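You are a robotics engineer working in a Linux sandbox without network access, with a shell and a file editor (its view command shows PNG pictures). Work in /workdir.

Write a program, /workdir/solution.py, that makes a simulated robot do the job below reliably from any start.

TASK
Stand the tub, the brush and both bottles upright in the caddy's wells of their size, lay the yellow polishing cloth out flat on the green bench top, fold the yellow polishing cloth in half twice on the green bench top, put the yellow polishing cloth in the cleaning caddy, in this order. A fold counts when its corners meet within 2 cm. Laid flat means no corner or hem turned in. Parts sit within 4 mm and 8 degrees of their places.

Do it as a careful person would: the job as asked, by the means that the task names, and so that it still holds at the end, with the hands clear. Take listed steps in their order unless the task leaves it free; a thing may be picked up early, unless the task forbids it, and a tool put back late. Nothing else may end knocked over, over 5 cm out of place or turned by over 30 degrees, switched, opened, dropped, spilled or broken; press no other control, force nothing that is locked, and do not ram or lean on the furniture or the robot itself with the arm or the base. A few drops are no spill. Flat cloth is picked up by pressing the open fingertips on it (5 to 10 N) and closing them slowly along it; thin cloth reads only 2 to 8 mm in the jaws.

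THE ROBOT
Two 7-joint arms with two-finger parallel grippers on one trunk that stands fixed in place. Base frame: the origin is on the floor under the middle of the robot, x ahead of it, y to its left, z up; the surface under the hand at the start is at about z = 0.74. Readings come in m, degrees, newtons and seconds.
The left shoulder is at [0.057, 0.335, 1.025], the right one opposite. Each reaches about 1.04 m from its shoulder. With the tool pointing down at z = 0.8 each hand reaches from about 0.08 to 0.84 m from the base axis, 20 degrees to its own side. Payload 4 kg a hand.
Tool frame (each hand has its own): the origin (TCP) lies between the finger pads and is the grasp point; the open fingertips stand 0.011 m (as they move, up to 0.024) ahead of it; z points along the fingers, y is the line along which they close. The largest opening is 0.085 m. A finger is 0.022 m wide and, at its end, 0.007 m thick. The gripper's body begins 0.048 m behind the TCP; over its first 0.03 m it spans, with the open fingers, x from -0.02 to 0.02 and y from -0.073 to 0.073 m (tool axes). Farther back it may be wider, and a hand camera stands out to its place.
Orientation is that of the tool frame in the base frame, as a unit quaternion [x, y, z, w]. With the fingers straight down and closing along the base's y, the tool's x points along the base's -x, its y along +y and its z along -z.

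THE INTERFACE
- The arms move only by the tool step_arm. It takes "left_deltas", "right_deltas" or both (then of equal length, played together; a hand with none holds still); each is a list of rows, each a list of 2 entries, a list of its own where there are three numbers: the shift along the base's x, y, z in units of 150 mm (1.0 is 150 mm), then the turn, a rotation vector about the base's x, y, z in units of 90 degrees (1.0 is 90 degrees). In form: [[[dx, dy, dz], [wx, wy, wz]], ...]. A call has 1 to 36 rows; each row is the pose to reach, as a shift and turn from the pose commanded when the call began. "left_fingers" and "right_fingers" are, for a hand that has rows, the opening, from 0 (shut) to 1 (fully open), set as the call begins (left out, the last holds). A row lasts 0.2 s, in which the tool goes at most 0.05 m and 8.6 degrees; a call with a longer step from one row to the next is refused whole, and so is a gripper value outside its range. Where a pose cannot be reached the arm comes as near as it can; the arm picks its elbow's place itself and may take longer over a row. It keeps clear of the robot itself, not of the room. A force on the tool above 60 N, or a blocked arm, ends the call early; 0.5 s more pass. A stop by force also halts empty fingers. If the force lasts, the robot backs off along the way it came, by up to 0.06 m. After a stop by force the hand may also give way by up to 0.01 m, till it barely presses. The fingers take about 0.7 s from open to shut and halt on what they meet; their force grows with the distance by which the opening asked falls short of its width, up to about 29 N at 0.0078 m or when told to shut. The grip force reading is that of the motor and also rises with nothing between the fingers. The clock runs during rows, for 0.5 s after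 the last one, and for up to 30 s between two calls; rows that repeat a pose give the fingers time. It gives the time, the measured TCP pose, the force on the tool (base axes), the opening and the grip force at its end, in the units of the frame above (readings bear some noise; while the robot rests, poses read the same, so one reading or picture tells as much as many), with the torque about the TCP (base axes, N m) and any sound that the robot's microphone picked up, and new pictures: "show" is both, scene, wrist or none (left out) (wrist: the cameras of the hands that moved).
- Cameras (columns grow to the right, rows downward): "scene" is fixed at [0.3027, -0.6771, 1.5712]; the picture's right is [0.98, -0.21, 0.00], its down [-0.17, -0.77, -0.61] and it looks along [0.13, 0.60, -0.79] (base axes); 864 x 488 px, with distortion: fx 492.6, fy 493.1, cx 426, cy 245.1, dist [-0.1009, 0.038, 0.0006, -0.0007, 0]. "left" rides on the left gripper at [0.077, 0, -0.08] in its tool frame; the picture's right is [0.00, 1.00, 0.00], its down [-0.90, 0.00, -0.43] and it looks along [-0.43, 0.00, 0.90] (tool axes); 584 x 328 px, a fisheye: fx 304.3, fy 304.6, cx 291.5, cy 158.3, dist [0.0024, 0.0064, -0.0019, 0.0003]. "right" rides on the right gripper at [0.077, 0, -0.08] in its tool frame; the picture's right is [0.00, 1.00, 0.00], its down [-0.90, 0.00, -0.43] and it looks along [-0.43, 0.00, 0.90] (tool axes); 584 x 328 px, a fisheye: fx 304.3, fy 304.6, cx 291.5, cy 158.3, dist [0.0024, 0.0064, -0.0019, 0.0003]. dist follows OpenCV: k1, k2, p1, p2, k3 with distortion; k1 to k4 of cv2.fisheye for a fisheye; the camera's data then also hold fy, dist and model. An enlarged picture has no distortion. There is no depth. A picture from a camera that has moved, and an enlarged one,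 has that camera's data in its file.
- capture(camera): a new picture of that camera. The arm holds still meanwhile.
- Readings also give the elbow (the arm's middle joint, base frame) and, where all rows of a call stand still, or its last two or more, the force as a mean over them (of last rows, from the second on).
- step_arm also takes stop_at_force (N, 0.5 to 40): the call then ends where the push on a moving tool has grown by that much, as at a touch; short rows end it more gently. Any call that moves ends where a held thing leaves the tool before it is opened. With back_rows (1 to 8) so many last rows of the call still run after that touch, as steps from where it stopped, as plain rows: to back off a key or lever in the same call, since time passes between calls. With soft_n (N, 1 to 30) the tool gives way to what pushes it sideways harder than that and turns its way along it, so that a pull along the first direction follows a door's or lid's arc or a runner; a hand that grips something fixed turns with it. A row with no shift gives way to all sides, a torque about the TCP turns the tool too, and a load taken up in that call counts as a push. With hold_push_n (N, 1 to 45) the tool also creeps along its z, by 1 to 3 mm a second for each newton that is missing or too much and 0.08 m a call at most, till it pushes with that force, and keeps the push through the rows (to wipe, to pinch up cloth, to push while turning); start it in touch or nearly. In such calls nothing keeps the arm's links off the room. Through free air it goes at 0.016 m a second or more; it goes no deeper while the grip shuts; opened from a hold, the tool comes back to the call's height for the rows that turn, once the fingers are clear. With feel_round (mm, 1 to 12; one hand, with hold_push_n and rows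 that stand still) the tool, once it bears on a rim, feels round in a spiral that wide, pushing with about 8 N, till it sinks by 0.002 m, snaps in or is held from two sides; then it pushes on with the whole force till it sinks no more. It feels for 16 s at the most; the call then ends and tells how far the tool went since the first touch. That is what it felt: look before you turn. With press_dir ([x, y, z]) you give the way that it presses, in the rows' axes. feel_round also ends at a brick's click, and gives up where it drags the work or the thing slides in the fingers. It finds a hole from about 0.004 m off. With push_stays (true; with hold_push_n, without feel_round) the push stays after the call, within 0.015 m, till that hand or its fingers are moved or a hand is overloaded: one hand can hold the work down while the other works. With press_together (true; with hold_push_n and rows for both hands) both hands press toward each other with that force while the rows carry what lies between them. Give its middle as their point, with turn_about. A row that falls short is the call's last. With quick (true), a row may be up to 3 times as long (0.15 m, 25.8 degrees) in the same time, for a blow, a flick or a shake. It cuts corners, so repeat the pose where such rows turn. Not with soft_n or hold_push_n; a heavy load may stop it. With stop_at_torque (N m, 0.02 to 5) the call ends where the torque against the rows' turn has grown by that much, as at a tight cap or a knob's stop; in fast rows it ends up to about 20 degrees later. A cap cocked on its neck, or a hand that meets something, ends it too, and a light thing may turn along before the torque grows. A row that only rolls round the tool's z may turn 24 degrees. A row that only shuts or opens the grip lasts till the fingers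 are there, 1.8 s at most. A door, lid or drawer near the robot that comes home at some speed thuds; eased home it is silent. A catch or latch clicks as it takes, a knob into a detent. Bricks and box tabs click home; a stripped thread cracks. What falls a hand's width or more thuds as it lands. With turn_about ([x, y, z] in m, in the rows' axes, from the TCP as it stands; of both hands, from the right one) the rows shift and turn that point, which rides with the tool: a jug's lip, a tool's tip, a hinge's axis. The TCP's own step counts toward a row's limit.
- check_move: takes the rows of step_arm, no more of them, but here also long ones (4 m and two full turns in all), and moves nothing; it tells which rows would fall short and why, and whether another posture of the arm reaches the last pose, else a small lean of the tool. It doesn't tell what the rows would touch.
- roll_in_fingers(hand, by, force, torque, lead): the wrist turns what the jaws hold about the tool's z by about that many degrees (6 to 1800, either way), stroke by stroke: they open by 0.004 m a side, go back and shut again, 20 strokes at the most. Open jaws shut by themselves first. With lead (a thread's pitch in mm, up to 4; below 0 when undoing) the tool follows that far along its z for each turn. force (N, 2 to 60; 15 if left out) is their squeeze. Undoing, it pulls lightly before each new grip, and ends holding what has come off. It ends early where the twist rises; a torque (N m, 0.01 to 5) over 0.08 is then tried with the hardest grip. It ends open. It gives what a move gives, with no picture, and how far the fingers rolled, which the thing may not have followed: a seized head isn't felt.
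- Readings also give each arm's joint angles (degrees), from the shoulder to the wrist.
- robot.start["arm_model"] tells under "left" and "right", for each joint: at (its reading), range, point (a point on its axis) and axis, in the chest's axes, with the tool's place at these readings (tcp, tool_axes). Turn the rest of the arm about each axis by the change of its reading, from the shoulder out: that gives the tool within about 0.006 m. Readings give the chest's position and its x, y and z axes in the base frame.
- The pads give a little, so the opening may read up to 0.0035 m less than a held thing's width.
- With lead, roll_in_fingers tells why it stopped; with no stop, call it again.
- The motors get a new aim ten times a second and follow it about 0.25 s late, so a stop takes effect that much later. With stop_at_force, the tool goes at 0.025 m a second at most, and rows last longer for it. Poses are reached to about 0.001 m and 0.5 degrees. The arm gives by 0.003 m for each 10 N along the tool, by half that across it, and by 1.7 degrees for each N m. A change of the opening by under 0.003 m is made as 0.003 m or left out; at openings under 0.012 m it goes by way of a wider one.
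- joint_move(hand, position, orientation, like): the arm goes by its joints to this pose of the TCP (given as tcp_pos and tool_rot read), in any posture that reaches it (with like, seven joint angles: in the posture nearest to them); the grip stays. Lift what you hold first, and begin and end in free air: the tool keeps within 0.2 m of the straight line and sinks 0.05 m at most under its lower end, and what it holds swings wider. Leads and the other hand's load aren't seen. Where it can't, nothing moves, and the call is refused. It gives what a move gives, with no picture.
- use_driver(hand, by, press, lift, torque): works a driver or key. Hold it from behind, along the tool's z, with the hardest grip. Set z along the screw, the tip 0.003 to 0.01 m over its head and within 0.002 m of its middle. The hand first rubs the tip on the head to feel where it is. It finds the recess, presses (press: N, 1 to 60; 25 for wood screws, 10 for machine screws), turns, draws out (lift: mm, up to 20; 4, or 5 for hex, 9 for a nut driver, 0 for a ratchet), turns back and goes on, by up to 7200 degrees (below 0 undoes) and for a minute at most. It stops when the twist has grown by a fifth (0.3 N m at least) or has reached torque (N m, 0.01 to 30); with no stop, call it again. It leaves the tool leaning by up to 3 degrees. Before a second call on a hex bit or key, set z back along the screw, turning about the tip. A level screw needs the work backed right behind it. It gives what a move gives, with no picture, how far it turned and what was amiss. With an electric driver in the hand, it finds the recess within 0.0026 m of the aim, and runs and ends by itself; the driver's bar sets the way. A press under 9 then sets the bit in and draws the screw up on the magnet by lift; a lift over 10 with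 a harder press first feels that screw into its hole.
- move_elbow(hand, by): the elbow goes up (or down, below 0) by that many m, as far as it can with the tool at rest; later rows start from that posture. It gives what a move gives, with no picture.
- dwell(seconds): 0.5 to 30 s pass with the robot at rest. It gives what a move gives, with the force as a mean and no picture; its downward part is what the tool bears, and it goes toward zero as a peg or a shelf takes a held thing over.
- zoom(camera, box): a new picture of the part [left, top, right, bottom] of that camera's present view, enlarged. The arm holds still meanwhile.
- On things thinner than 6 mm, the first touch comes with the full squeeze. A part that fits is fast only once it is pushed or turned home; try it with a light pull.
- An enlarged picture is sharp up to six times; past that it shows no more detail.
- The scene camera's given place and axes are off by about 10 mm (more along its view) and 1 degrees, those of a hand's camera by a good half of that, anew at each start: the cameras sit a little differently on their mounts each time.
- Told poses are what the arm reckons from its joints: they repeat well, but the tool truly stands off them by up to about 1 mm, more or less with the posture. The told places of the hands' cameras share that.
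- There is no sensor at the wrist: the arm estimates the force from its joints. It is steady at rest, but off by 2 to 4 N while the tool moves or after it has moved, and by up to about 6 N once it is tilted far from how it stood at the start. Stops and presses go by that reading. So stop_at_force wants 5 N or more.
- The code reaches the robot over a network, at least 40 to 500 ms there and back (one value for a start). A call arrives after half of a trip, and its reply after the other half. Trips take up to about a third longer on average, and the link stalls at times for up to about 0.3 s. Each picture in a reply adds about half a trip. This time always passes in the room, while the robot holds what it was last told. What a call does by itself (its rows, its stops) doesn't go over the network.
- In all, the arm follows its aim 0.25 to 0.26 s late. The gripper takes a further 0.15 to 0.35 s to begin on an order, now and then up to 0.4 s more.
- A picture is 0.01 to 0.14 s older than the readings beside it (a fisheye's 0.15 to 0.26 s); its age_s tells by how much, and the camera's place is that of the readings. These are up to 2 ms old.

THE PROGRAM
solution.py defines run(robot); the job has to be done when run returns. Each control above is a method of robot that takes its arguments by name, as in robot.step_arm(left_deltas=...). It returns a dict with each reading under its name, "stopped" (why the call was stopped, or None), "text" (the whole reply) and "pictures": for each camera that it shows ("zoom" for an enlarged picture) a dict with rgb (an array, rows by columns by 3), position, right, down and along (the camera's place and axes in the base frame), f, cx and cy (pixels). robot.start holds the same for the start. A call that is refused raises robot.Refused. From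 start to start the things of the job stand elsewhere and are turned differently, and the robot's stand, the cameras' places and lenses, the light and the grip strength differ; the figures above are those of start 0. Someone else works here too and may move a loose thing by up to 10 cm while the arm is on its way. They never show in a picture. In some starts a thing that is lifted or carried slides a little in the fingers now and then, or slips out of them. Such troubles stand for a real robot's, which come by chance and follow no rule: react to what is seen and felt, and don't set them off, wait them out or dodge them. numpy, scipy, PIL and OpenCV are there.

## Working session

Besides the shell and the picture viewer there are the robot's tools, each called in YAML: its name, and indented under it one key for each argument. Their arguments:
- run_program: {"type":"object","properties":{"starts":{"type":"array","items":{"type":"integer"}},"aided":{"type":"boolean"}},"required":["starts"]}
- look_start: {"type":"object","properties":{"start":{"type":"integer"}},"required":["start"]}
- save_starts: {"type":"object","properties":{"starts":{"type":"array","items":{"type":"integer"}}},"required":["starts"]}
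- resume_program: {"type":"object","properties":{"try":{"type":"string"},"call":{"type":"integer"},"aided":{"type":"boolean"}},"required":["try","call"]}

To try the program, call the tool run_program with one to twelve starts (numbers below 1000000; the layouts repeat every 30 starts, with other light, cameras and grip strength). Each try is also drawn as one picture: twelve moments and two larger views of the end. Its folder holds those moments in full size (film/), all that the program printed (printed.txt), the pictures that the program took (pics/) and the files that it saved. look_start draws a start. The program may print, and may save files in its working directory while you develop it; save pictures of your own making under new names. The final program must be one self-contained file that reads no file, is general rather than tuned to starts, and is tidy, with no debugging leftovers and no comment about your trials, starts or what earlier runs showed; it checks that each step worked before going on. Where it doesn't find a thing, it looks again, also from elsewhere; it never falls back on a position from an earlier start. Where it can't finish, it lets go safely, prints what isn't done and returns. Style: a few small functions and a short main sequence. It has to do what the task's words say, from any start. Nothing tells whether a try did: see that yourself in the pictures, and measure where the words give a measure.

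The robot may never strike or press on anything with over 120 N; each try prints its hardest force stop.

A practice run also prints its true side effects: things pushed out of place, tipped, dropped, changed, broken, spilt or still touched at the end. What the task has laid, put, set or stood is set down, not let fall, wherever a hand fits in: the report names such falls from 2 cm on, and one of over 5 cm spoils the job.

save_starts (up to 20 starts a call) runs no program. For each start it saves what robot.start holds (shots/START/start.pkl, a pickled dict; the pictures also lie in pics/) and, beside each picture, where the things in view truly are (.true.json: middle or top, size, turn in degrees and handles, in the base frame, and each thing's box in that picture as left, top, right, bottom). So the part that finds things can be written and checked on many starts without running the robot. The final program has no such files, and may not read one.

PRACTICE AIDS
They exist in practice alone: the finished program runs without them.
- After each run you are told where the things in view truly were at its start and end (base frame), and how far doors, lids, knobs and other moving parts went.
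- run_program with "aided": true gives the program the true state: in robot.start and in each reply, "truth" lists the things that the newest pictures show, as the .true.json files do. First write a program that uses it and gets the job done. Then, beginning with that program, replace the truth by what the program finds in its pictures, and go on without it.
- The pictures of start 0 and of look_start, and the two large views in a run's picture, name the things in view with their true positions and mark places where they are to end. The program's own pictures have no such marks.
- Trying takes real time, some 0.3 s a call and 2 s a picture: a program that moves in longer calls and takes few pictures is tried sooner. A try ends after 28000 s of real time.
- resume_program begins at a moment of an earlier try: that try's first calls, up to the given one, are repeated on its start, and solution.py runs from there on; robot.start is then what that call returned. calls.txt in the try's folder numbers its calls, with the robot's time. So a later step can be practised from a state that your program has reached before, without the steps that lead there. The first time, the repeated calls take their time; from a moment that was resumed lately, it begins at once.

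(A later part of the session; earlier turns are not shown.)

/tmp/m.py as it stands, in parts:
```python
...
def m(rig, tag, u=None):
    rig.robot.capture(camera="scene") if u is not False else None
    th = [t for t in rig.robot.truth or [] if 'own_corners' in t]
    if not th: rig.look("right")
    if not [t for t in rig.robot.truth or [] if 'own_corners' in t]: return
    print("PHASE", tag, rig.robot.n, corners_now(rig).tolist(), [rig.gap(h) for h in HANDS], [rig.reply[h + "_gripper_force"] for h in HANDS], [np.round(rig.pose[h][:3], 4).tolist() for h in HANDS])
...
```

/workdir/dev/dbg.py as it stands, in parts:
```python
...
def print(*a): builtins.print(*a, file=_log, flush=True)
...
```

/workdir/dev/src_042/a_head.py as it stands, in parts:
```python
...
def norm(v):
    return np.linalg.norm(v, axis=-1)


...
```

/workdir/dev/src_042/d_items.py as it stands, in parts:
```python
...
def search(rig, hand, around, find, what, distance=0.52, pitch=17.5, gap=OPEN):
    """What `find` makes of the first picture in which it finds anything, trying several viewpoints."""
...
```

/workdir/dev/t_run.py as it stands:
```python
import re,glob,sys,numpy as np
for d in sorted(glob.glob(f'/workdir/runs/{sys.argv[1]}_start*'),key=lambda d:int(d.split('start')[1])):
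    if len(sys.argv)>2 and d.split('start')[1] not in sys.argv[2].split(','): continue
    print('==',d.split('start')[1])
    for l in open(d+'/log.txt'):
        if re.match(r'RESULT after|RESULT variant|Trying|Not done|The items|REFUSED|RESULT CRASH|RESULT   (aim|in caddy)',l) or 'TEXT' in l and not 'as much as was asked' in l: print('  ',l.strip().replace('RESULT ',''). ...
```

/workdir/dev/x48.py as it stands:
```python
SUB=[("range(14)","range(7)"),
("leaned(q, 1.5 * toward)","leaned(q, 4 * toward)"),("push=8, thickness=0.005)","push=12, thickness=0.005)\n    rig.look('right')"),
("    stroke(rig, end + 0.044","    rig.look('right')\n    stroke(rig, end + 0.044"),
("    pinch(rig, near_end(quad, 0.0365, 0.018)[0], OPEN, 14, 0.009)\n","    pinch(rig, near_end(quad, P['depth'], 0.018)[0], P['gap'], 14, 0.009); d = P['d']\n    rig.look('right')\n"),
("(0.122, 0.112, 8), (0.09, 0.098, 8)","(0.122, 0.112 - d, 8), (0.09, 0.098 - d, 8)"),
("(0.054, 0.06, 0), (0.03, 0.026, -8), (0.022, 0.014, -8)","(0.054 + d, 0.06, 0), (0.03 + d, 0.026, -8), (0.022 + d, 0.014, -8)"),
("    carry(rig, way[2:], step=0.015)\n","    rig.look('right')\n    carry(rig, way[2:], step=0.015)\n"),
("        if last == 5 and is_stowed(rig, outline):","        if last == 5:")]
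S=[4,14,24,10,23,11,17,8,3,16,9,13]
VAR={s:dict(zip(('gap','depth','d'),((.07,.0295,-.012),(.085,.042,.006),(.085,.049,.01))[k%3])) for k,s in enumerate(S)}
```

```bash
cd /workdir; python3 dev/t_run.py 048 | grep -E 'Trying|Not|CRASH'; python3 dev/t_f5.py 048; python3 dev/t_st.py 048 | grep -v 'dz \[-1[5-9]' | cut -c1-150
```

```text
048_3    g 5.6, 4.8 c0-c3   4  -5 ->   4  -4 shift -19 -10 |mid c2-c1   0   3 |end c0-c3   3  -5 c2-c1   1   5 top-bot  -2   2 z 13 14 max 11 gap:0.085,depth:0.049,d:0.01
048_4    g 4.9, 3.2 c0-c3   3  -6 ->   3  -5 shift -18  -7 |mid c2-c1  -1  -4 |end c0-c3   4  -5 c2-c1  -3  -1 top-bot  13   9 z  6 12 max 19 gap:0.07,depth:0.0295,d:-0.012
048_8    g 4.8, 2.4 c0-c3   8  -4 ->   6  -4 shift -15  -3 |mid c2-c1  -1   4 |end c0-c3   7  -5 c2-c1  -4   3 top-bot   6  -1 z 14 13 max 18 gap:0.085,depth:0.042,d:0.006
048_9    g 5.2, 3.7 c0-c3   5  -5 ->   4  -4 shift -14  -4 |mid c2-c1   0   4 |end c0-c3   4  -5 c2-c1  -5   3 top-bot   5   4 z 14 13 max 16 gap:0.085,depth:0.042,d:0.006
048_10   g 4.4, 5.6 c0-c3   8 -14 ->   7 -11 shift -21  13 |mid c2-c1  -1   5 |end c0-c3   5 -14 c2-c1   0   2 top-bot   7   2 z 12 13 max 16 gap:0.07,depth:0.0295,d:-0.012
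048_11   g 4.8, 7.2 c0-c3   1  -7 ->   1  -5 shift -17   0 |mid c2-c1   0   6 |end c0-c3  -1  -7 c2-c1  -4   7 top-bot   1   2 z 12 16 max 16 gap:0.085,depth:0.049,d:0.01
048_13   g 5.9,11.2 c0-c3   3  -6 ->   2  -5 shift -14  -2 |mid c2-c1 -80  85 |end c0-c3   2  -6 c2-c1  -5   0 top-bot  -4  -2 z 13 13 max 13 gap:0.085,depth:0.049,d:0.01
048_14   g 3.6,10.0 c0-c3   4  -4 ->   1  -4 shift -15   0 |mid c2-c1 -49  33 |end c0-c3   2  -5 c2-c1 -14   8 top-bot  -5  15 z 15  8 max 25 gap:0.085,depth:0.042,d:0.006
048_16   g 6.1, 8.4 c0-c3   7  -7 ->   5  -7 shift -14  -4 |mid c2-c1   3   2 |end c0-c3   5  -7 c2-c1   3   3 top-bot   8   1 z  9 13 max 17 gap:0.07,depth:0.0295,d:-0.012
048_17   g 6.4, 7.3 c0-c3   4  -1 ->   1  -1 shift -13  -5 |mid c2-c1   0 -15 |end c0-c3   2   0 c2-c1   6   1 top-bot   7   5 z  9 13 max 17 gap:0.07,depth:0.0295,d:-0.012
048_23   g 5.3, 4.9 c0-c3   4  -5 ->   3  -4 shift -15  -3 |mid c2-c1   1  -2 |end c0-c3   4  -6 c2-c1  -5  -1 top-bot  -2  -5 z 11 14 max 15 gap:0.085,depth:0.042,d:0.006
048_24   g 5.2, 7.6 c0-c3   3  -6 ->   2  -5 shift -15  -4 |mid c2-c1   1   1 |end c0-c3   1  -4 c2-c1  -3   4 top-bot  12   9 z 12 12 max 19 gap:0.085,depth:0.049,d:0.01
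== 3 {'gap': 0.085, 'depth': 0.049, 'd': 0.01}
   search       x [ 1  0  1 -2] y [-4  2  3 -1] dz [ 5  3 14 13] z [ 5  3 14 13] max 11 
   stow         x [63 62 48 59] y [-46 -40 -39 -43] dz [-1 -3  9  7] z [ 7  5 17 15] max 19 ('g10.3/24', 'g8.4/26')
   stow         x [19 17 37 28] y [ -4   0 -19  -9] dz [-76 -75 -51 -66] z [ 82  83 107  92] max 36 ('g10.0/23', 'g8.4/27')
   stow         x [77 46 66 73] y [-22  -2 -27 -21] dz [  8 -11   4  11] z [26  7 22 29] max 41 ('g10.0/24', 'g8.4/27')
== 4 {'gap': 0.07, 'depth': 0.0295, 'd': -0.012}
   search       x [-7 -9  6  9] y [-5  1  2  2] dz [ 3  1 12  6] z [ 3  1 12  6] max 18 
   stow         x [82 80 83 96] y [-51 -48 -43 -42] dz [ -8 -10   7   0] z [ 3  1 18 11] max 19 ('g5.9/25', 'g5.3/33')
   stow         x [ 9  8 17 12] y [-22 -17  -8   2] dz [ -98 -102  -92 -109] z [60 56 66 49] max 26 ('g5.9/25', 'g5.3/32')
   stow         x [86 88 86 97] y [-39 -33 -15  -9] dz [ 1  0 14 15] z [16 15 29 30] max 34 ('g5.9/26', 'g5.3/33')
== 8 {'gap': 0.085, 'depth': 0.042, 'd': 0.006}
   search       x [ 0 -5  1  4] y [-2  5  1 -3] dz [ 3  1 13 14] z [ 3  1 13 14] max 17 
   stow         x [61 57 59 63] y [-46 -39 -46 -46] dz [-6 -8  5  7] z [ 3  1 14 16] max 17 ('g7.2/31', 'g10.8/39')
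   stow         x [19 19 35 39] y [ -6  -1 -17 -10] dz [-82 -77 -67 -75] z [75 80 90 82] max 24 ('g7.2/31', 'g10.8/38')
   stow         x [82 79 75 80] y [-17 -13 -21 -16] dz [-2 -7  7  7] z [18 13 27 27] max 16 ('g7.2/30', 'g10.8/39')
== 9 {'gap': 0.085, 'depth': 0.042, 'd': 0.006}
   search       x [-2 -4  1  5] y [-4  2  4 -1] dz [ 3  1 13 14] z [ 3  1 13 14] max 16 
   stow         x [68 67 68 75] y [-47 -42 -40 -43] dz [-5 -7  3  7] z [ 3  1 11 15] max 16 ('g5.2/35', 'g6.3/22')
   stow         x [  9 -11  29  31] y [ -7  -1 -11 -11] dz [-92 -90 -70 -86] z [66 68 88 72] max 45 ('g5.2/34', 'g6.3/22')
   stow         x [78 78 70 72] y [-23 -19 -20 -20] dz [16 11 12 24] z [31 26 27 39] max 14 ('g5.2/35', 'g6.3/22')
== 10 {'gap': 0.07, 'depth': 0.0295, 'd': -0.012}
   search       x [-4 -4  4  3] y [-7  8  1 -1] dz [ 1  1 13 12] z [ 1  1 13 12] max 16 
   stow         x [89 88 87 95] y [-54 -41 -48 -48] dz [-7 -7  1  6] z [ 1  1  9 14] max 16 ('g7.6/22', 'g11.2/22')
   stow         x [ 7  4 23 26] y [-18  -7 -18  -9] dz [-109 -110  -90 -106] z [49 48 68 52] max 29 ('g6.4/18', 'g10.4/20')
   stow         x [96 96 93 93] y [-22 -11 -18  -9] dz [ 5  2  9 19] z [24 21 28 38] max 19 ('g6.4/18', 'g10.4/20')
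== 11 {'gap': 0.085, 'depth': 0.049, 'd': 0.01}
   search       x [-2  1  0  2] y [-4  2  5 -3] dz [ 3  2 16 12] z [ 3  2 16 12] max 15 
   stow         x [60 62 60 62] y [-43 -38 -36 -42] dz [ 0 -1 11  9] z [ 3  2 14 12] max 13 ('g8.4/23', 'g22.3/4')
   stow         x [24 19 43 40] y [-7 -4 -8 -7] dz [-73 -80 -54 -69] z [78 71 97 82] max 35 ('g8.4/23', 'g12.7/19')
   stow         x [79 81 73 79] y [-23 -16 -19 -18] dz [-6 -1 -2  2] z [15 20 19 23] max 9 ('g8.4/23', 'g12.7/20')
== 13 {'gap': 0.085, 'depth': 0.049, 'd': 0.01}
   search       x [ 2  2 -5  0] y [-3  4  1 -2] dz [ 4  3 13 13] z [ 4  3 13 13] max 12 
   stow         x [70 69 53 67] y [-46 -41 -43 -45] dz [-4 -5  3  4] z [ 5  4 12 13] max 18 ('g10.1/19', 'g11.5/21')
   stow         x [ 7  5 20 16] y [-11 -11 -16 -10] dz [-83 -82 -59 -80] z [ 76  77 100  79] max 27 ('g10.1/18', 'g11.2/20')
   stow         x [73 73 61 70] y [-26 -22 -31 -25] dz [ 7  4  3 11] z [22 19 18 26] max 15 ('g10.1/18', 'g11.2/20')
== 14 {'gap': 0.085, 'depth': 0.042, 'd': 0.006}
   search       x [ 0  0 -5  5] y [-10  -5  14   2] dz [ 3  2  8 15] z [ 3  2  8 15] max 25 
   stow         x [64 65 54 69] y [-53 -49 -33 -44] dz [-2 -3  0  6] z [ 6  5  8 14] max 22 ('g8.3/16', 'g13.6/20')
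   stow         x [-3 -9 10  8] y [-13 -11 -11 -12] dz [-83 -83 -56 -79] z [ 76  76 103  80] max 33 ('g8.0/16', 'g13.3/20')
   stow         x [75 76 62 77] y [-38 -26 -22 -24] dz [-3 -1  2 14] z [12 14 17 29] max 22 ('g8.0/16', 'g13.3/19')
== 16 {'gap': 0.07, 'depth': 0.0295, 'd': -0.012}
   search       x [-2 -5  6  2] y [-3  5  0 -2] dz [ 2  1 13  9] z [ 2  1 13  9] max 17 
   stow         x [80 78 87 85] y [-49 -41 -46 -47] dz [-5 -7  4  2] z [ 3  1 12 10] max 15 ('g7.6/29', 'g6.8/20')
   stow         x [18  5 27 25] y [-11  -8 -17 -16] dz [-96 -93 -90 -91] z [63 66 69 68] max 23 ('g7.2/27', 'g6.5/19')
   stow         x [92 88 91 92] y [-23 -15 -19 -21] dz [ 3 -7  8  7] z [18  8 23 22] max 15 ('g7.2/27', 'g6.5/20')
== 17 {'gap': 0.07, 'depth': 0.0295, 'd': -0.012}
   search       x [-3 -5  7  1] y [-2 -1  1  2] dz [ 2  1 13  9] z [ 2  1 13  9] max 17 
   stow         x [86 85 87 87] y [-51 -49 -49 -47] dz [-5 -7  7  4] z [ 3  1 15 12] max 14 ('g4.5/25', 'g10.4/28')
   stow         x [34 32 43 43] y [-17 -12 -17 -10] dz [-93 -95 -85 -89] z [63 61 71 67] max 15 ('g4.5/25', 'g6.4/13')
   stow         x [100 101  95  96] y [-23 -20 -21 -18] dz [-5 -6  5  4] z [14 13 24 23] max 12 ('g4.5/24', 'g6.4/13')
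== 23 {'gap': 0.085, 'depth': 0.042, 'd': 0.006}
   search       x [ 3  1 -4  1] y [-2  6 -2 -3] dz [ 4  2 14 11] z [ 4  2 14 11] max 14 
   stow         x [84 81 67 81] y [-43 -37 -46 -44] dz [-3 -5  5  4] z [ 5  3 13 12] max 19 ('g7.7/21', 'g10.5/37')
   stow         x [15 14 36 32] y [  7   5 -14   0] dz [-96 -94 -70 -90] z [62 64 88 68] max 39 ('g7.7/20', 'g10.9/38')
   stow         x [87 88 84 84] y [ -5  -2 -19  -6] dz [11  7  1 14] z [32 28 22 35] max 18 ('g7.3/20', 'g10.5/38')
== 24 {'gap': 0.085, 'depth': 0.049, 'd': 0.01}
   search       x [-7 -7  7  8] y [-4  0  5  0] dz [ 3  1 12 12] z [ 3  1 12 12] max 18 
   stow         x [44 48 46 59] y [-48 -46 -43 -45] dz [-6 -5  3 10] z [ 4  5 13 20] max 22 ('g9.6/19', 'g8.0/20')
   stow         x [13  9 32 34] y [-27 -16 -18 -16] dz [-57 -80 -52 -69] z [102  79 107  90] max 36 ('g9.2/18', 'g8.0/20')
   stow         x [57 70 57 70] y [-36 -25 -30 -26] dz [-7  1  7 16] z [10 18 24 33] max 28 ('g9.2/18', 'g8.0/20')
```

```bash
cd /workdir
cat > dev/t_f6.py <<'E'
# flip: error budget. all in the strip frame (a, v), mm
import re,glob,sys,numpy as np
R=[]
for r in sys.argv[1:]:
  for d in sorted(glob.glob(f'/workdir/runs/{r}_start*'),key=lambda d:int(d.split('start')[1])):
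    T=open(d+'/log.txt').read(); m=re.search(r"\['pinch', 'fold_again'\]",T)
    if not m: continue
    pics=lambda s:[np.array(eval(x)) for x in re.findall(r"pic \d+ \w+ \[.*?\] (\[\[.*?\]\])",s)]
    C=pics(T[:m.start()])[-1]; rest=T[m.start():]
    a=C[0]+C[3]-C[1]-C[2]; a[2]=0; a/=np.linalg.norm(a); v=np.array([-a[1],a[0],0]); B=np.array([a,v]).T
    hands=lambda key:[np.array([x[0].split(),x[1].split()],float) for x in re.findall(key+r" s \| l \[(.*?)\] .*\| r \[(.*?)\]",rest)]
    Hp=hands(r"\['pinch', 'fold_again'\]"); Hc=hands(r"\['carry', 'fold_again'\]")
    i=rest.find("['far_corner'"); M=pics(rest[rest.rfind('#',0,i):])[0]; j=rest.find("['stroke'"); S=pics(rest[i:j]); E=pics(rest[j:])[0]
    f=lambda x:'%4d%4d'%tuple(np.round(1000*x@B)); bot=lambda X:(X[0]+X[3])/2; top=lambda X:(X[1]+X[2])/2; H=Hc[1][1]
    g=re.findall(r"\['carry', 'fold_again'\] s .*?g([\d.]+)/.*g([\d.]+)/",rest)[0]
    print(f"{d.split('/')[-1].replace('start',''):7s} g{g[0]:>4},{g[1]:>4} pinch-c1{f(Hp[0][1]-C[1])} |mid c1-H{f(M[1]-Hc[0][1])}{1000*(M[1]-Hc[0][1])[2]+24:4.0f} c2-H{f(M[2]-Hc[0][1])}{1000*(M[2]-Hc[0][1])[2]+24:4.0f} |H-bot{f(H-bot(M))} |pre c1-H{f(S[-1][1]-H) if S else ''} |c1-H{f(E[1]-H)} c2-H{f(E[2]-H)} bot moved{f(bot(E)-bot(M))} |t-b{f(top(E)-bot(E))}")
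E
python3 dev/t_f6.py 042 044 047 048
```

```text
042_121 g 6.7, 2.9 pinch-c1  17  14 |mid c1-H  -1   0  11 c2-H -41  58 -48 |H-bot -39  11 |pre c1-H |c1-H  57 -13 c2-H  51  -9 bot moved  14  -1 |t-b   1   1
042_122 g 5.7, 9.9 pinch-c1  14  14 |mid c1-H  -4 -12   6 c2-H  -7 -15  -3 |H-bot -38  14 |pre c1-H |c1-H  39 -18 c2-H  38 -19 bot moved   2  -2 |t-b  -2  -2
042_123 g11.5, 3.2 pinch-c1  15  17 |mid c1-H   0  -6  18 c2-H  -1  -7  11 |H-bot -40  10 |pre c1-H |c1-H  43 -15 c2-H  47 -13 bot moved   8  -1 |t-b  -3  -3
042_130 g 4.7, 9.6 pinch-c1  15  14 |mid c1-H  -5 -13  13 c2-H -67  63 -38 |H-bot -39  11 |pre c1-H |c1-H  54 -13 c2-H  47 -12 bot moved  15   2 |t-b  -2  -4
042_134 g 4.4, 3.6 pinch-c1  15  13 |mid c1-H  -1 -13   3 c2-H  -1 -12  -2 |H-bot -40  12 |pre c1-H |c1-H  54 -17 c2-H  49 -17 bot moved  11  -5 |t-b   1   0
042_136 g 4.4, 3.5 pinch-c1  14  13 |mid c1-H  -1 -11   4 c2-H  -1  -9   1 |H-bot -41  11 |pre c1-H |c1-H  64 -14 c2-H  63 -10 bot moved   3  -1 |t-b  19   0
042_138 g 7.7, 9.6 pinch-c1  14  16 |mid c1-H  -2 -13   5 c2-H -45  30 -46 |H-bot -39  12 |pre c1-H |c1-H  38 -15 c2-H  32  -9 bot moved   0   0 |t-b  -4   0
042_139 g 5.2, 4.4 pinch-c1  14  14 |mid c1-H  -1 -12   5 c2-H   0 -11  -0 |H-bot -41  14 |pre c1-H |c1-H  44 -14 c2-H  43 -11 bot moved   2   0 |t-b   0   1
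042_140 g 5.9, 3.7 pinch-c1  17  14 |mid c1-H  -1 -16   4 c2-H  -1  -8  -2 |H-bot -37  10 |pre c1-H |c1-H  44 -14 c2-H  39 -10 bot moved   9  -2 |t-b  -4   0
042_145 g 4.1, 4.1 pinch-c1  16  12 |mid c1-H  -1 -13   4 c2-H  -1  -4  -3 |H-bot -40   9 |pre c1-H |c1-H  41 -16 c2-H  35 -10 bot moved   4  -1 |t-b  -6  -3
042_149 g 7.5, 3.6 pinch-c1  16  14 |mid c1-H  -1 -16   4 c2-H   0 -12  -0 |H-bot -40  11 |pre c1-H |c1-H  46 -18 c2-H  43 -12 bot moved   6   1 |t-b  -1  -5
044_3   g11.5, 5.3 pinch-c1  15  13 |mid c1-H  -1 -14   5 c2-H  -1  -6  -0 |H-bot -41  10 |pre c1-H  36 -13 |c1-H  44 -20 c2-H  48 -14 bot moved   5  -7 |t-b   0   0
044_4   g10.9, 9.1 pinch-c1  13  12 |mid c1-H  -4  -9   5 c2-H  -2  -9   3 |H-bot -34  15 |pre c1-H  33 -10 |c1-H  42 -14 c2-H  36  -8 bot moved   1  -1 |t-b   3   5
044_8   g 4.4, 3.2 pinch-c1  16  12 |mid c1-H  -1   0  18 c2-H  -1 -10  -1 |H-bot -42   7 |pre c1-H  37  -3 |c1-H  45 -10 c2-H  33 -14 bot moved   7  -3 |t-b -10  -3
044_9   g 5.9, 4.4 pinch-c1  18  13 |mid c1-H  -2 -12   6 c2-H  -3  -7  -1 |H-bot -34  15 |pre c1-H  27 -14 |c1-H  42 -15 c2-H  39 -10 bot moved   3  -2 |t-b   3   5
044_10  g 5.2, 2.4 pinch-c1  19  17 |mid c1-H  -8  -8  -9 c2-H -43  11  -9 |H-bot -43   8 |pre c1-H  25  -6 |c1-H  50 -15 c2-H  36 -12 bot moved   8  -3 |t-b  -8  -2
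044_11  g12.0,12.4 pinch-c1  13  12 |mid c1-H  -6 -12  12 c2-H -87  76 -40 |H-bot -37  11 |pre c1-H  33 -13 |c1-H  34 -13 c2-H  35  -4 bot moved   0  -1 |t-b  -2   4
044_13  g 6.3, 5.6 pinch-c1  17  15 |mid c1-H  -2 -14   6 c2-H  -2 -15  -2 |H-bot -38  16 |pre c1-H  31 -15 |c1-H  37 -15 c2-H  35 -16 bot moved   1   0 |t-b  -3   0
044_14  g12.4,11.6 pinch-c1  17  13 |mid c1-H  -5 -13  11 c2-H  -4  -9   1 |H-bot -37  15 |pre c1-H  31 -14 |c1-H  38 -17 c2-H  40  -9 bot moved  -1  -1 |t-b   2   3
044_16  g 4.6, 3.0 pinch-c1  18  13 |mid c1-H   0 -15   3 c2-H  -1  -7  -2 |H-bot -37  15 |pre c1-H  37 -15 |c1-H  48 -16 c2-H  49 -11 bot moved   7  -1 |t-b   4   3
044_17  g 6.7,10.1 pinch-c1  17  14 |mid c1-H  -5 -13  15 c2-H -64  59 -36 |H-bot -39  13 |pre c1-H  35 -13 |c1-H  39 -21 c2-H  32 -14 bot moved   0  -8 |t-b  -3   4
044_23  g 4.6, 3.2 pinch-c1  11  15 |mid c1-H  -1  -2   9 c2-H  -1 -13  -2 |H-bot -38  16 |pre c1-H  35  -3 |c1-H  47  -8 c2-H  46 -12 bot moved   1  -1 |t-b   8   7
044_24  g 6.0, 6.0 pinch-c1  18  10 |mid c1-H  -2  -9   6 c2-H  -2  -6   1 |H-bot -34  15 |pre c1-H  31  -5 |c1-H  42  -8 c2-H  38  -3 bot moved   3  -2 |t-b   4  12
047_3   g 9.6, 3.2 pinch-c1  13  12 |mid c1-H   0  -4  15 c2-H   0  -9  -1 |H-bot -38  13 |pre c1-H |c1-H  47 -12 c2-H  46 -11 bot moved   2   0 |t-b   7   2
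047_4   g 6.3, 3.5 pinch-c1  11  11 |mid c1-H  -1 -12   3 c2-H  -1  -8   2 |H-bot -32  14 |pre c1-H |c1-H  49 -11 c2-H  47  -9 bot moved   2  -1 |t-b  14   5
047_8   g 4.8, 5.6 pinch-c1  16  14 |mid c1-H  -2 -15   4 c2-H  -2 -11  -2 |H-bot -37  11 |pre c1-H |c1-H  44 -15 c2-H  46 -13 bot moved   3  -3 |t-b   6   0
047_10  g 7.6, 3.2 pinch-c1  17  17 |mid c1-H  -1 -17   3 c2-H -10  -5  -8 |H-bot -37  12 |pre c1-H |c1-H  30 -18 c2-H  15 -16 bot moved   0  -2 |t-b -14  -3
047_11  g11.2, 3.2 pinch-c1  11  12 |mid c1-H  -1  -1  13 c2-H  -1  -8  -2 |H-bot -36  12 |pre c1-H |c1-H  47 -13 c2-H -36  -1 bot moved  -1  -4 |t-b -30   9
047_13  g 6.3,10.5 pinch-c1  14  16 |mid c1-H  -4 -14   6 c2-H  -7 -15  -3 |H-bot -41  11 |pre c1-H |c1-H  39 -13 c2-H  34 -13 bot moved   0  -1 |t-b  -5  -1
047_14  g12.1, 6.5 pinch-c1  15  13 |mid c1-H  -2 -15   3 c2-H  -3  -8  -3 |H-bot -37  13 |pre c1-H |c1-H  37 -15 c2-H  31  -8 bot moved   0   0 |t-b  -4   2
047_16  g 4.9, 3.0 pinch-c1  16  15 |mid c1-H  -1 -15  -1 c2-H   0  -9  -3 |H-bot -39  15 |pre c1-H |c1-H  52 -14 c2-H  50  -8 bot moved  10   1 |t-b   3   3
047_17  g 6.7, 2.8 pinch-c1  17  15 |mid c1-H   0 -17   2 c2-H -25   1  -7 |H-bot -38  13 |pre c1-H |c1-H  36 -14 c2-H  28 -11 bot moved   0  -1 |t-b  -5   1
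047_23  g 6.3,10.1 pinch-c1  11  17 |mid c1-H  -5 -16  12 c2-H  -6 -18  -2 |H-bot -39  13 |pre c1-H |c1-H  38 -15 c2-H  32 -17 bot moved   0  -1 |t-b  -4  -2
047_24  g 4.0, 4.0 pinch-c1  15  10 |mid c1-H  -1  -8   6 c2-H  -2  -3  -2 |H-bot -39   9 |pre c1-H |c1-H  46 -12 c2-H  42  -2 bot moved   3  -7 |t-b   2   9
048_3   g 5.6, 4.8 pinch-c1  13  14 |mid c1-H  -1 -14   5 c2-H  -1 -11  -0 |H-bot -38  12 |pre c1-H  32 -14 |c1-H  40 -15 c2-H  42 -10 bot moved   4  -2 |t-b  -2   2
048_4   g 4.9, 3.2 pinch-c1  12  11 |mid c1-H   0  -2  19 c2-H  -1  -5  10 |H-bot -33  14 |pre c1-H  40  -1 |c1-H  50  -6 c2-H  47  -7 bot moved   2  -1 |t-b  13   9
048_8   g 4.8, 2.4 pinch-c1  13  14 |mid c1-H   0 -14   1 c2-H  -1 -11  -3 |H-bot -37  12 |pre c1-H  35 -14 |c1-H  47 -14 c2-H  43 -12 bot moved   2  -1 |t-b   6  -1
048_9   g 5.2, 3.7 pinch-c1  16  13 |mid c1-H  -1 -13   1 c2-H  -2  -9  -2 |H-bot -37  13 |pre c1-H  36 -10 |c1-H  46 -11 c2-H  41  -8 bot moved   2  -1 |t-b   5   4
048_10  g 4.4, 5.6 pinch-c1  16  15 |mid c1-H  -2 -16   4 c2-H  -3 -11  -1 |H-bot -35  10 |pre c1-H  34 -13 |c1-H  47 -14 c2-H  47 -12 bot moved   4  -5 |t-b   7   2
048_11  g 4.8, 7.2 pinch-c1  11  11 |mid c1-H  -3 -10   1 c2-H  -3  -4  -2 |H-bot -37  11 |pre c1-H  31 -11 |c1-H  40 -13 c2-H  35  -6 bot moved   0   0 |t-b   1   2
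048_13  g 5.9,11.2 pinch-c1  13  14 |mid c1-H  -5 -12   8 c2-H -85  73 -42 |H-bot -39  12 |pre c1-H  37 -15 |c1-H  38 -15 c2-H  33 -15 bot moved   0   0 |t-b  -4  -2
048_14  g 3.6,10.0 pinch-c1  16  14 |mid c1-H  -4  -7   4 c2-H -53  26 -30 |H-bot -37  15 |pre c1-H  30  -1 |c1-H  39  -6 c2-H  26   2 bot moved   1  -2 |t-b  -5  15
048_16  g 6.1, 8.4 pinch-c1  15  14 |mid c1-H  -4 -14   9 c2-H  -1 -12   1 |H-bot -36  15 |pre c1-H  36 -16 |c1-H  47 -16 c2-H  50 -13 bot moved   4  -1 |t-b   8   1
048_17  g 6.4, 7.3 pinch-c1  12  13 |mid c1-H  -3  -2  14 c2-H  -3 -16   1 |H-bot -35  19 |pre c1-H  31  -8 |c1-H  40 -16 c2-H  46 -15 bot moved   1  -1 |t-b   7   5
048_23  g 5.3, 4.9 pinch-c1  13  17 |mid c1-H  -2 -14   7 c2-H  -1 -16  -0 |H-bot -39  12 |pre c1-H  33 -17 |c1-H  41 -17 c2-H  36 -18 bot moved   2   0 |t-b  -2  -5
048_24  g 5.2, 7.6 pinch-c1  14  11 |mid c1-H  -3 -10   6 c2-H  -3  -8  -0 |H-bot -31  16 |pre c1-H  33 -10 |c1-H  47 -10 c2-H  45  -6 bot moved   2  -1 |t-b  12   9
```

```bash
cd /workdir && ls && cat src/f_cloth.py && cat src/z_main.py
```

```text
__pycache__
dev
layouts.txt
pics
runs
shots
solution.py
src
start0
# ---------------------------------------------------------------- handling cloth

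def free_spot(picture, near):
    """Middle of the free stretch of bench, right of the caddy, that the cloth is worked on."""
    points = grid(np.array([0.5, -0.1]), 0.6, 0.005)
    other = picture.clear * (1 - picture.mask("bench")) * (1 - cv2.dilate(np.uint8(cloth_mask(picture)), np.ones((13, 13))))
    other = cv2.morphologyEx(picture.sample(np.float32(other), points, BENCH), cv2.MORPH_OPEN, np.ones((3, 3)))
    free = (cv2.dilate(other, np.ones((81, 83))) < 0.5) & (points[..., 0] > 0.488) & (points[..., 1] < -0.06)
    return points[peak(points @ [-3, 1] - 9 * ~free)] if free.any() else near


def survey(rig, closest, z):
    """With the hands clear, the outline of the whole cloth from right above it. Also finds the free spot anew."""
    around, distance = rig.spot, 0.58
    rig.rise()
    for look in range(4):
        hand = HANDS[int(around[1] < 0.05)]
        rig.park(OTHER[hand])
        rig.swing(hand, viewpoint(hand, around, distance))
        outline, whole = search(rig, hand, around, lambda picture: trace_cloth(picture, z), "cloth", distance)
        if look == 0:
            rig.spot = free_spot(rig.picture, rig.spot)
        centre = (outline.min(axis=0) + outline.max(axis=0)) / 2
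        if whole and norm(centre - around) < 0.08 and distance <= closest:
            break
        around, distance = centre, closest if whole else 0.6
        closest = max(closest, distance) if look else closest
    return outline


def grip(hand, xy, heading, period=None):
    """A pose on the bench with both fingertips level; with a period, at the equivalent heading that is easiest."""
    return reachable(hand, pose(xy, BENCH, nearest(heading, easy_heading(hand, xy), period) if period else heading), True)


def raised(q, z):
    """The grip with the fingertips' lowest edge this much higher."""
    return q + (z + 0.011 * abs(np.sin(np.radians(q[4])))) * UP


def pinch(rig, grips, gap=0.04, push=7, thickness=0.0045, aside=None):
    """Press the open fingertips on the cloth, shut them along it and lift the pleats a little.

    With `aside`, each hand comes down so far off its place and slides in, under any fold that overhangs it.
    """
    down = {hand: raised(q, thickness - 0.013 * (gap / OPEN) ** 2.6) for hand, q in grips.items()}
    off = {hand: q + np.r_[aside[hand], 0.003, 0, 0, 0] for hand, q in down.items()} if aside else down
    rig.move({hand: [q + 0.16 * UP, q + 0.02 * UP, q] for hand, q in off.items()}, gap=gap, step=0.045)
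    if aside:
        rig.move({hand: [q + 0.003 * UP, q] for hand, q in down.items()}, step=0.008)
    if any(norm(rig.pose[hand][:2] - q[:2]) > 0.006 for hand, q in down.items()):
        raise Trouble("a hand did not reach the cloth")
    rig.shift(grips, hold_push_n=push, press_dir=[0, 0, -1], wait=3)
    for _ in range(2):          # a pleat that buckles can end the call early
        with suppress(Trouble):
            rig.shift(grips, hold_push_n=push, press_dir=[0, 0, -1], gap=0)
            break
    with suppress(Trouble):
        rig.shift(grips, [0, 0, 0.012], gap=0)
    print("RESULT   pinched", [rig.gap(hand) for hand in grips])  # DEV
    if min(rig.gap(hand) for hand in grips) < 0.001:
        raise Trouble("a pinch took no cloth")


def middle(rig):
    return (rig.pose["left"][:2] + rig.pose["right"][:2]) / 2


def carry(rig, way, line=None, slack=0.0, **options):
    """Take the point between the hands through (x, y, z, lean along x, lean along y).

    On the way to the second point the hands wheel round it, till the left lies toward the azimuth `line`.
    """
    arm = rig.pose["left"][:2] - middle(rig)
    turn = 0 if line is None else nearest(line - azimuth(arm), 0, 360)
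    way = [np.r_[point, np.zeros(5 - len(point)), turn * (k > 0)] for k, point in enumerate(way)]
    if turn:
        way[1:2] = np.linspace(way[0], way[1], int(abs(turn) // 12) + 2)[1:]
    rig.move({hand: [leaned(pose(p[:2] + side * (norm(arm) - slack / 2) * unit(azimuth(arm) + p[5]), p[2],
                                 rig.pose[hand][3] + p[5]), p[3:5]) for p in way]
              for hand, side in SIDES.items()}, **options)


def drag(rig, end, toward, hang, travel, leans, height, **options):
    """Lay hanging cloth down by drawing it over the bench, while the fingers trail by the first and last lean."""
    profile = ((0, hang + 0.05), (0, hang + 0.012), (0.3, hang - 0.012), (0.5, 0.8 * hang),
               (0.8, hang / 4 + height / 2), (0.94, height + 0.008), (1, height))
    carry(rig, [(*(end - toward * travel * (1 - part)), BENCH + z, *(-toward * np.interp(part, [0.3, 0.9], leans)))
                for part, z in profile], **options)


def trail(rig, hand):
    """Let the cloth hang from this hand alone, and lay it lengthwise across the free spot."""
    rig.shift([OTHER[hand]], gap=0.04)
    rig.park(OTHER[hand])
    start, end = rig.spot - [0.18, 0], rig.spot + [0.17, 0]
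    heading = nearest(90, easy_heading(hand, end))
    rig.move({hand: [pose(rig.pose[hand][:2], 1.2, rig.pose[hand][3]), pose(start, 1.25, heading),
                     pose(start, 1.19, heading), pose(end, BENCH + 0.02, heading)]})
    rig.shift([hand], gap=0.04)
    rig.drawn = 1


def let_go(rig):
    """After a mishap, lay down any cloth that is still held, and open the hands."""
    for hand in HANDS[::-1]:
        if 0.001 < rig.gap(hand) < 0.018 and rig.pose[hand][2] > BENCH + 0.045:
            with suppress(Trouble):
                trail(rig, hand)
    with suppress(Trouble):
        rig.shift(HANDS, gap=0.04)


# ---------------------------------------------------------------- spreading

# Pinches at a corner: place along and inside the hem that is to hang between the hands, heading from it, and cost.
CORNER_GRIPS = {"left": ((0.009, 0.013, 0, 0), (0.009, 0.013, 180, 2e-4), (0.013, 0.009, 90, 4e-4), (0.013, 0.009, 270, 6e-4)),
                "right": ((0.026, 0.012, -90, 0), (0.026, 0.012, 90, 18e-4))}


def hand_points(q):
    return tcp(q) + rotation(q).apply([(0, 0.055, -0.07), (0, 0, -0.07), (0, -0.055, -0.07), (0.077, 0, -0.09)])


def feasible(rig, grips):
    """Whether the arms reach these grips, with the hands clear of each other and of the caddy."""
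    points = [hand_points(q) for q in grips.values()]
    return (all(norm(a[:, None] - b).min() > 0.058 for a, b in combinations(points, 2))
            and np.vstack(points)[:, 1].max() < rig.spot[1] + 0.2
            and all(abs(q[4]) < 35 and abs(q[3] - easy_heading(hand, q[:2])) < 155 and in_reach(hand, q) for hand, q in grips.items()))


def corner_pairs(outline):
    """All pairs of corners, the one for the left hand first."""
    return [sorted(pair, key=lambda corner: -corner.place @ unit(65)) for pair in combinations(find_corners(outline), 2)]


def corner_grips(hand, corner):
    """Pinches at the corner: their cost, their pose, and the heading at which the hem points to the other hand."""
    hem = azimuth(corner.inward) - 45
    for along, inside, skew, cost in CORNER_GRIPS[hand]:
        q = grip(hand, corner.place + along * unit(hem) + inside * unit(hem + 90), hem + skew, 360)
        yield cost + 5e-5 * abs(q[4]), q, nearest(skew - 90 * SIDES[hand], q[3], 360)


def best_corners(rig, outline):
    """Grips on the two neatest corners that may end one hem, the headings to hang them at, and the corners; or None."""
    options = []
    for a, b in corner_pairs(outline):
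        length = norm(a.place - b.place)
        cost = a.flaw + b.flaw + 0.02 * length + 0.1 * (length < 0.11) + 0.002 * (a.place[1] - b.place[1] < 0.4 * length)
        for pair in product(corner_grips("left", a), corner_grips("right", b)):
            costs, grips, headings = zip(*pair)
            options.append((cost + sum(costs), *(dict(zip(HANDS, both)) for both in (grips, headings, (a, b)))))
    return next((option[1:] for option in sorted(options, key=lambda option: option[0]) if feasible(rig, option[1])), None)


def trailing_hem(rig, outline):
    """Grips on both ends of the hem that trailed when the cloth was last laid, if it is mostly open and that hem straight."""
    if cv2.contourArea(np.float32(outline)) < 0.75 * SIDE ** 2:
        return None
    for a, b in corner_pairs(outline):
        along, length = direction(a.place - b.place), norm(a.place - b.place)
        path = abs(nearest(a.index - b.index, 0, len(outline))) * 0.001
        inward = across(along) * np.sign(across(along) @ (a.inward + b.inward))
        if SIDE - 0.04 < length and path < min(1.08 * length, SIDE + 0.02) and inward[0] * rig.drawn > 0.7:
            for inset in (0.014, 0.029, 0.044):
                grips = {"left": grip("left", a.place - inset * along + 0.013 * inward, azimuth(along) - 180, 360),
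                         "right": grip("right", b.place + 0.014 * along + 0.013 * inward, azimuth(along), 360)}
                if feasible(rig, grips):
                    return grips


def skim(rig, by, lean=(0, 0)):
    """Move both hands along the bench, just over the cloth."""
    z = BENCH + 0.0055 + 0.02 * np.sin(np.radians(norm(lean)))
    rig.move({hand: reachable(hand, leaned(pose(q[:2] + by, z, q[3]), lean), True) for hand, q in rig.pose.items()}, step=0.01)


def lay_out(rig, centre, way, hang, lean):
    """Lay the hanging cloth down round a place, drawing it away from the robot (way 1) or toward it (-1), and let go."""
    toward = np.array([way, 0])
    end = centre + toward * (SIDE / 2 - 0.012)
    drag(rig, end, toward, hang, abs(end[0] - np.clip(end[0] - 0.4 * way, 0.22, 0.74)), (30 * (way < 0), -lean), 0.022)
    skim(rig, -0.004 * toward, lean * toward)
    rig.shift(HANDS, gap=0.04, wait=1)
    rig.drawn = way


def fetch(rig, outline):
    """Take the cloth with one hand, well clear of the caddy's walls and items, and trail it across the free spot."""
    locate_caddy(rig)
    inside = outline + 0.025 * direction(outline.mean(axis=0) - outline)
    local = rig.caddy.local(inside)
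    clear = inside[((np.abs(local) - CADDY / 2).max(axis=1) > 0.07) | (np.abs(local - COMPARTMENT).max(axis=1) < 0.05)]
    if not len(clear):
        raise Trouble("there is no safe place to take the cloth")
    xy = clear[np.random.choice(np.argsort(norm(clear - rig.spot))[:len(clear) // 2 + 1])]
    hand = HANDS[int(xy[1] < 0)]
    rig.park(OTHER[hand])
    pinch(rig, {hand: grip(hand, xy, rig.caddy.turn + 90, 180)}, thickness=0.012)
    trail(rig, hand)


def stretch(rig, span):
    """Draw the hands that far apart, or till the cloth is taut. Returns half their distance."""
    arm = rig.pose["left"][:2] - middle(rig)
    by = np.r_[max(span / 2 - norm(arm), 0) * direction(arm), 0, 0, 0, 0]
    rig.move({hand: rig.pose[hand] + side * by for hand, side in SIDES.items()}, step=0.005, stop_at_force=6)
    return norm(rig.pose["left"][:2] - middle(rig))


def shake_out(rig, plan):
    """Lift the cloth by two corners, draw them apart and lay it down."""
    grips, headings, corners = plan
    pinch(rig, grips, aside={hand: -0.018 * corner.inward for hand, corner in corners.items()})
    carry(rig, [(*middle(rig), 0.9), (*rig.spot, 1.1)])
    half = stretch(rig, 0.21) - 0.005
    rig.move({hand: pose(rig.spot + [0, side * half], 1.1, headings[hand]) for hand, side in SIDES.items()})
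    stretch(rig, 0.24)
    lay_out(rig, rig.spot - [0, 0.02], 1, 0.25, 0)
    skim(rig, (0.045, 0))


def draw_flat(rig, grips):
    """Lift the cloth by one hem and lay it down the other way than last time."""
    pinch(rig, grips)
    carry(rig, [(*middle(rig), 0.9), (*rig.spot, 1.1)], 90, slack=0.002)
    lay_out(rig, rig.spot, -rig.drawn, 0.28, 15)
    rig.shift(HANDS, [0, 0, 0.04], step=0.015)


# ---------------------------------------------------------------- folding and stowing

SPINE = 70                      # the way that the first fold comes to face


def fold_once(rig, quad):
    """Lift the cloth by its middle line, so that the halves hang together, and lay them down."""
    left, right = quad.facing(90).reshape(2, 2, 2).mean(axis=1)
    along = direction(right - left)
    pinch(rig, {"left": grip("left", left + 0.0155 * along, azimuth(along)),
                "right": grip("right", right - 0.0155 * along, azimuth(along))})
    toward, end, top = unit(SPINE), rig.spot + [0.015, 0.095], BENCH + 0.19
    carry(rig, [(*middle(rig), top), (*(end - 0.26 * toward), top, *(-20 * toward))], SPINE + 90, slack=0.002, step=0.025, wait=2)
    drag(rig, end, toward, 0.14, 0.26, (20, 0), 0.014, step=0.02)
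    rig.shift(HANDS, gap=0.025)
    rig.move({hand: np.r_[q[:3] - rotation(q).apply([0, 0, 0.07]), q[3:]] for hand, q in rig.pose.items()}, step=0.02)


def near_end(quad, depth, inset):
    """Grips side by side, so deep in the folded cloth's near end, and the way from there to its far end."""
    far, left, right, _ = quad.facing(SPINE)
    toward = direction(far - left)
    centre, arm = (left + right) / 2 + depth * toward, (across(toward) @ (left - right) / 2 - inset) * across(toward)
    return {hand: grip(hand, centre + side * arm, azimuth(toward) + 90 * side) for hand, side in SIDES.items()}, toward


def far_corner(rig, expected):
    """Where the right camera sees the corner that is expected about there."""
    traced = trace_cloth(rig.look("right"), BENCH + 0.003)
    places = [corner.place for corner in find_corners(traced[0])] if traced else []
    print("RESULT   aim", [np.int32(1000 * (place - expected)).tolist() for place in places if norm(place - expected) < .06])  # DEV
    return next((place for place in places if norm(place - expected) < 0.035), expected)


def stroke(rig, hem, toward):
    """With shut fingers, brush the pleats that were left standing over and down to the hem."""
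    def along(*way):
        return {hand: [raised(grip(hand, hem + by * toward + 0.072 * side * across(toward), rig.pose[hand][3]), z) for by, z in way]
                for hand, side in SIDES.items()}

    rig.move(along((-0.055, 0.045)), gap=0, wait=2)
    rig.move(along((-0.045, 0.013), (-0.018, 0.0105), (0, 0.0085), (0.003, 0.0075), (0.003, 0.003), (0.003, 0.003), (0.003, 0.05)), step=0.008)


def fold_again(rig, quad):
    """Take both layers at the strip's near end and turn them over onto its far end."""
    grips, toward = near_end(quad, 0.0175, 0.017)
    pinch(rig, {hand: leaned(q, 1.5 * toward) for hand, q in grips.items()}, push=8, thickness=0.005)
    arc = ((0.024, 0.054), (0.072, 0.09), (0.144, 0.09), (0.204, 0.054))
    carry(rig, [(*(middle(rig) + by * toward), BENCH + z) for by, z in arc], step=0.02, wait=1)
    right = far_corner(rig, quad.facing(SPINE)[3] - 0.013 * toward) - 0.0395 * toward + 0.0145 * across(toward)
    end = middle(rig) + right - rig.pose["right"][:2]
    carry(rig, [(*end, BENCH + 0.02)], step=0.02)
    rig.shift(HANDS, gap=0.06, wait=2)
    rig.shift(HANDS, [0, 0, 0.045], step=0.015, wait=2)
    stroke(rig, end + 0.044 * toward, toward)


def over_caddy(rig, along, z, aside):
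    """A point for carry over the compartment, leaning aside so and ahead as much as the right arm needs."""
    xy, far = rig.caddy.place(along, 0.046), unit(rig.caddy.turn)
    right = pose(xy - norm(rig.pose["right"][:2] - middle(rig)) * across(far), BENCH + z)
    leans = [ahead * far + aside * across(far) for ahead in range(50)]
    return np.r_[xy, right[2], next((lean for lean in leans if in_reach("right", leaned(right, lean))), leans[-1])]


def stow(rig, quad):
    """Take the cloth by its last fold and draw it into the compartment over the far wall, which combs the layers even."""
    locate_caddy(rig)
    pinch(rig, near_end(quad, 0.0365, 0.018)[0], OPEN, 14, 0.009)
    way = [over_caddy(rig, *point) for point in ((0.122, 0.23, 8), (0.122, 0.16, 8), (0.122, 0.112, 8), (0.09, 0.098, 8),
                                                 (0.054, 0.06, 0), (0.03, 0.026, -8), (0.022, 0.014, -8))]
    way[-1][2] += 0.02 * np.sin(np.radians(way[-1][3]))
    carry(rig, [(*middle(rig), way[0][2]), *way[:2]], rig.caddy.turn + 90, step=0.03, wait=2)
    carry(rig, way[2:], step=0.015)
    rig.look("right")  # DEV
    rig.shift(HANDS, gap=0.04, wait=2)
    rig.shift(HANDS, [0, 0, 0.016], step=0.01)
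    rig.shift(HANDS, [*(-0.05 * unit(rig.caddy.turn)), 0], step=0.01)


# ---------------------------------------------------------------- the cloth from heap to caddy

def rectangle(outline, short, long):
    """The outline's quad if it is a neat rectangle of that size, which turned-in corners or uneven layers spoil."""
    quad = fit_quad(outline)
    return quad if np.abs(np.sort(quad.sides) - [short, short, long, long]).max() < 0.015 and quad.flaws.max() < 0.012 else None


def is_stowed(rig, outline):
    locate_caddy(rig)
    print("RESULT   in caddy", *(np.int32(f(rig.caddy.local(outline) - COMPARTMENT, axis=0) * 1000) for f in (np.min, np.max)))  # DEV
    return np.abs(rig.caddy.local(outline) - COMPARTMENT).max() < 0.12 and fit_quad(outline).sides.max() < SIDE / 2 + 0.025


def stow_cloth(rig):
    """Look at the cloth after each step; go on if the step worked, and else go back as far as need be."""
    last, repeats = 0, -1
    for _ in range(14):
        outline = survey(rig, 0.58 if last < 3 else 0.36, BENCH + (0.003, 0.003, 0.003, 0.006, 0.008, 0.012)[last])
        quad = fit_quad(outline); print("RESULT after", last, rig.robot.n, np.int32(quad.sides * 1000), np.int32(quad.flaws * 1000), rig.robot.cloth())  # DEV
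        if last == 5 and is_stowed(rig, outline):
            return
        steps = [(fetch, outline), (shake_out, best_corners(rig, outline)), (draw_flat, trailing_hem(rig, outline)),
                 (fold_once, rectangle(outline, SIDE, SIDE)), (fold_again, rectangle(outline, SIDE / 2, SIDE)),
                 (stow, rectangle(outline, SIDE / 2, SIDE / 2))]
        ready = [k for k, (_, plan) in enumerate(steps[:last + 2]) if plan is not None and (k != last or repeats < 2)]
        stage = max(ready, default=0)
        last, repeats = stage, (repeats + 1) * (stage == last)
        step, plan = steps[stage]
        try:
            step(rig, plan)
        except (Trouble, rig.robot.Refused) as trouble:
            print("Trying again:", trouble)
            let_go(rig)
    raise Trouble("the cloth's steps kept failing")


# ---------------------------------------------------------------- the job

def run(robot):
    rig = Rig(robot)
    to_do = ["standing the items in their wells", "laying out, folding and stowing the cloth"]
    try:
        for hand in HANDS:
            rig.park(hand)
        for hand in HANDS[::-1]:
            calibrate(rig, hand)
        stow_items(rig)
        to_do.pop(0)
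        stow_cloth(rig)
        print("The items stand in their wells and the folded cloth lies in the caddy.")
    except (Trouble, robot.Refused) as trouble:
        print(f"Not done: {'; '.join(to_do)} ({trouble}).")
    with suppress(Trouble, robot.Refused):
        let_go(rig)
        rig.rise()
```

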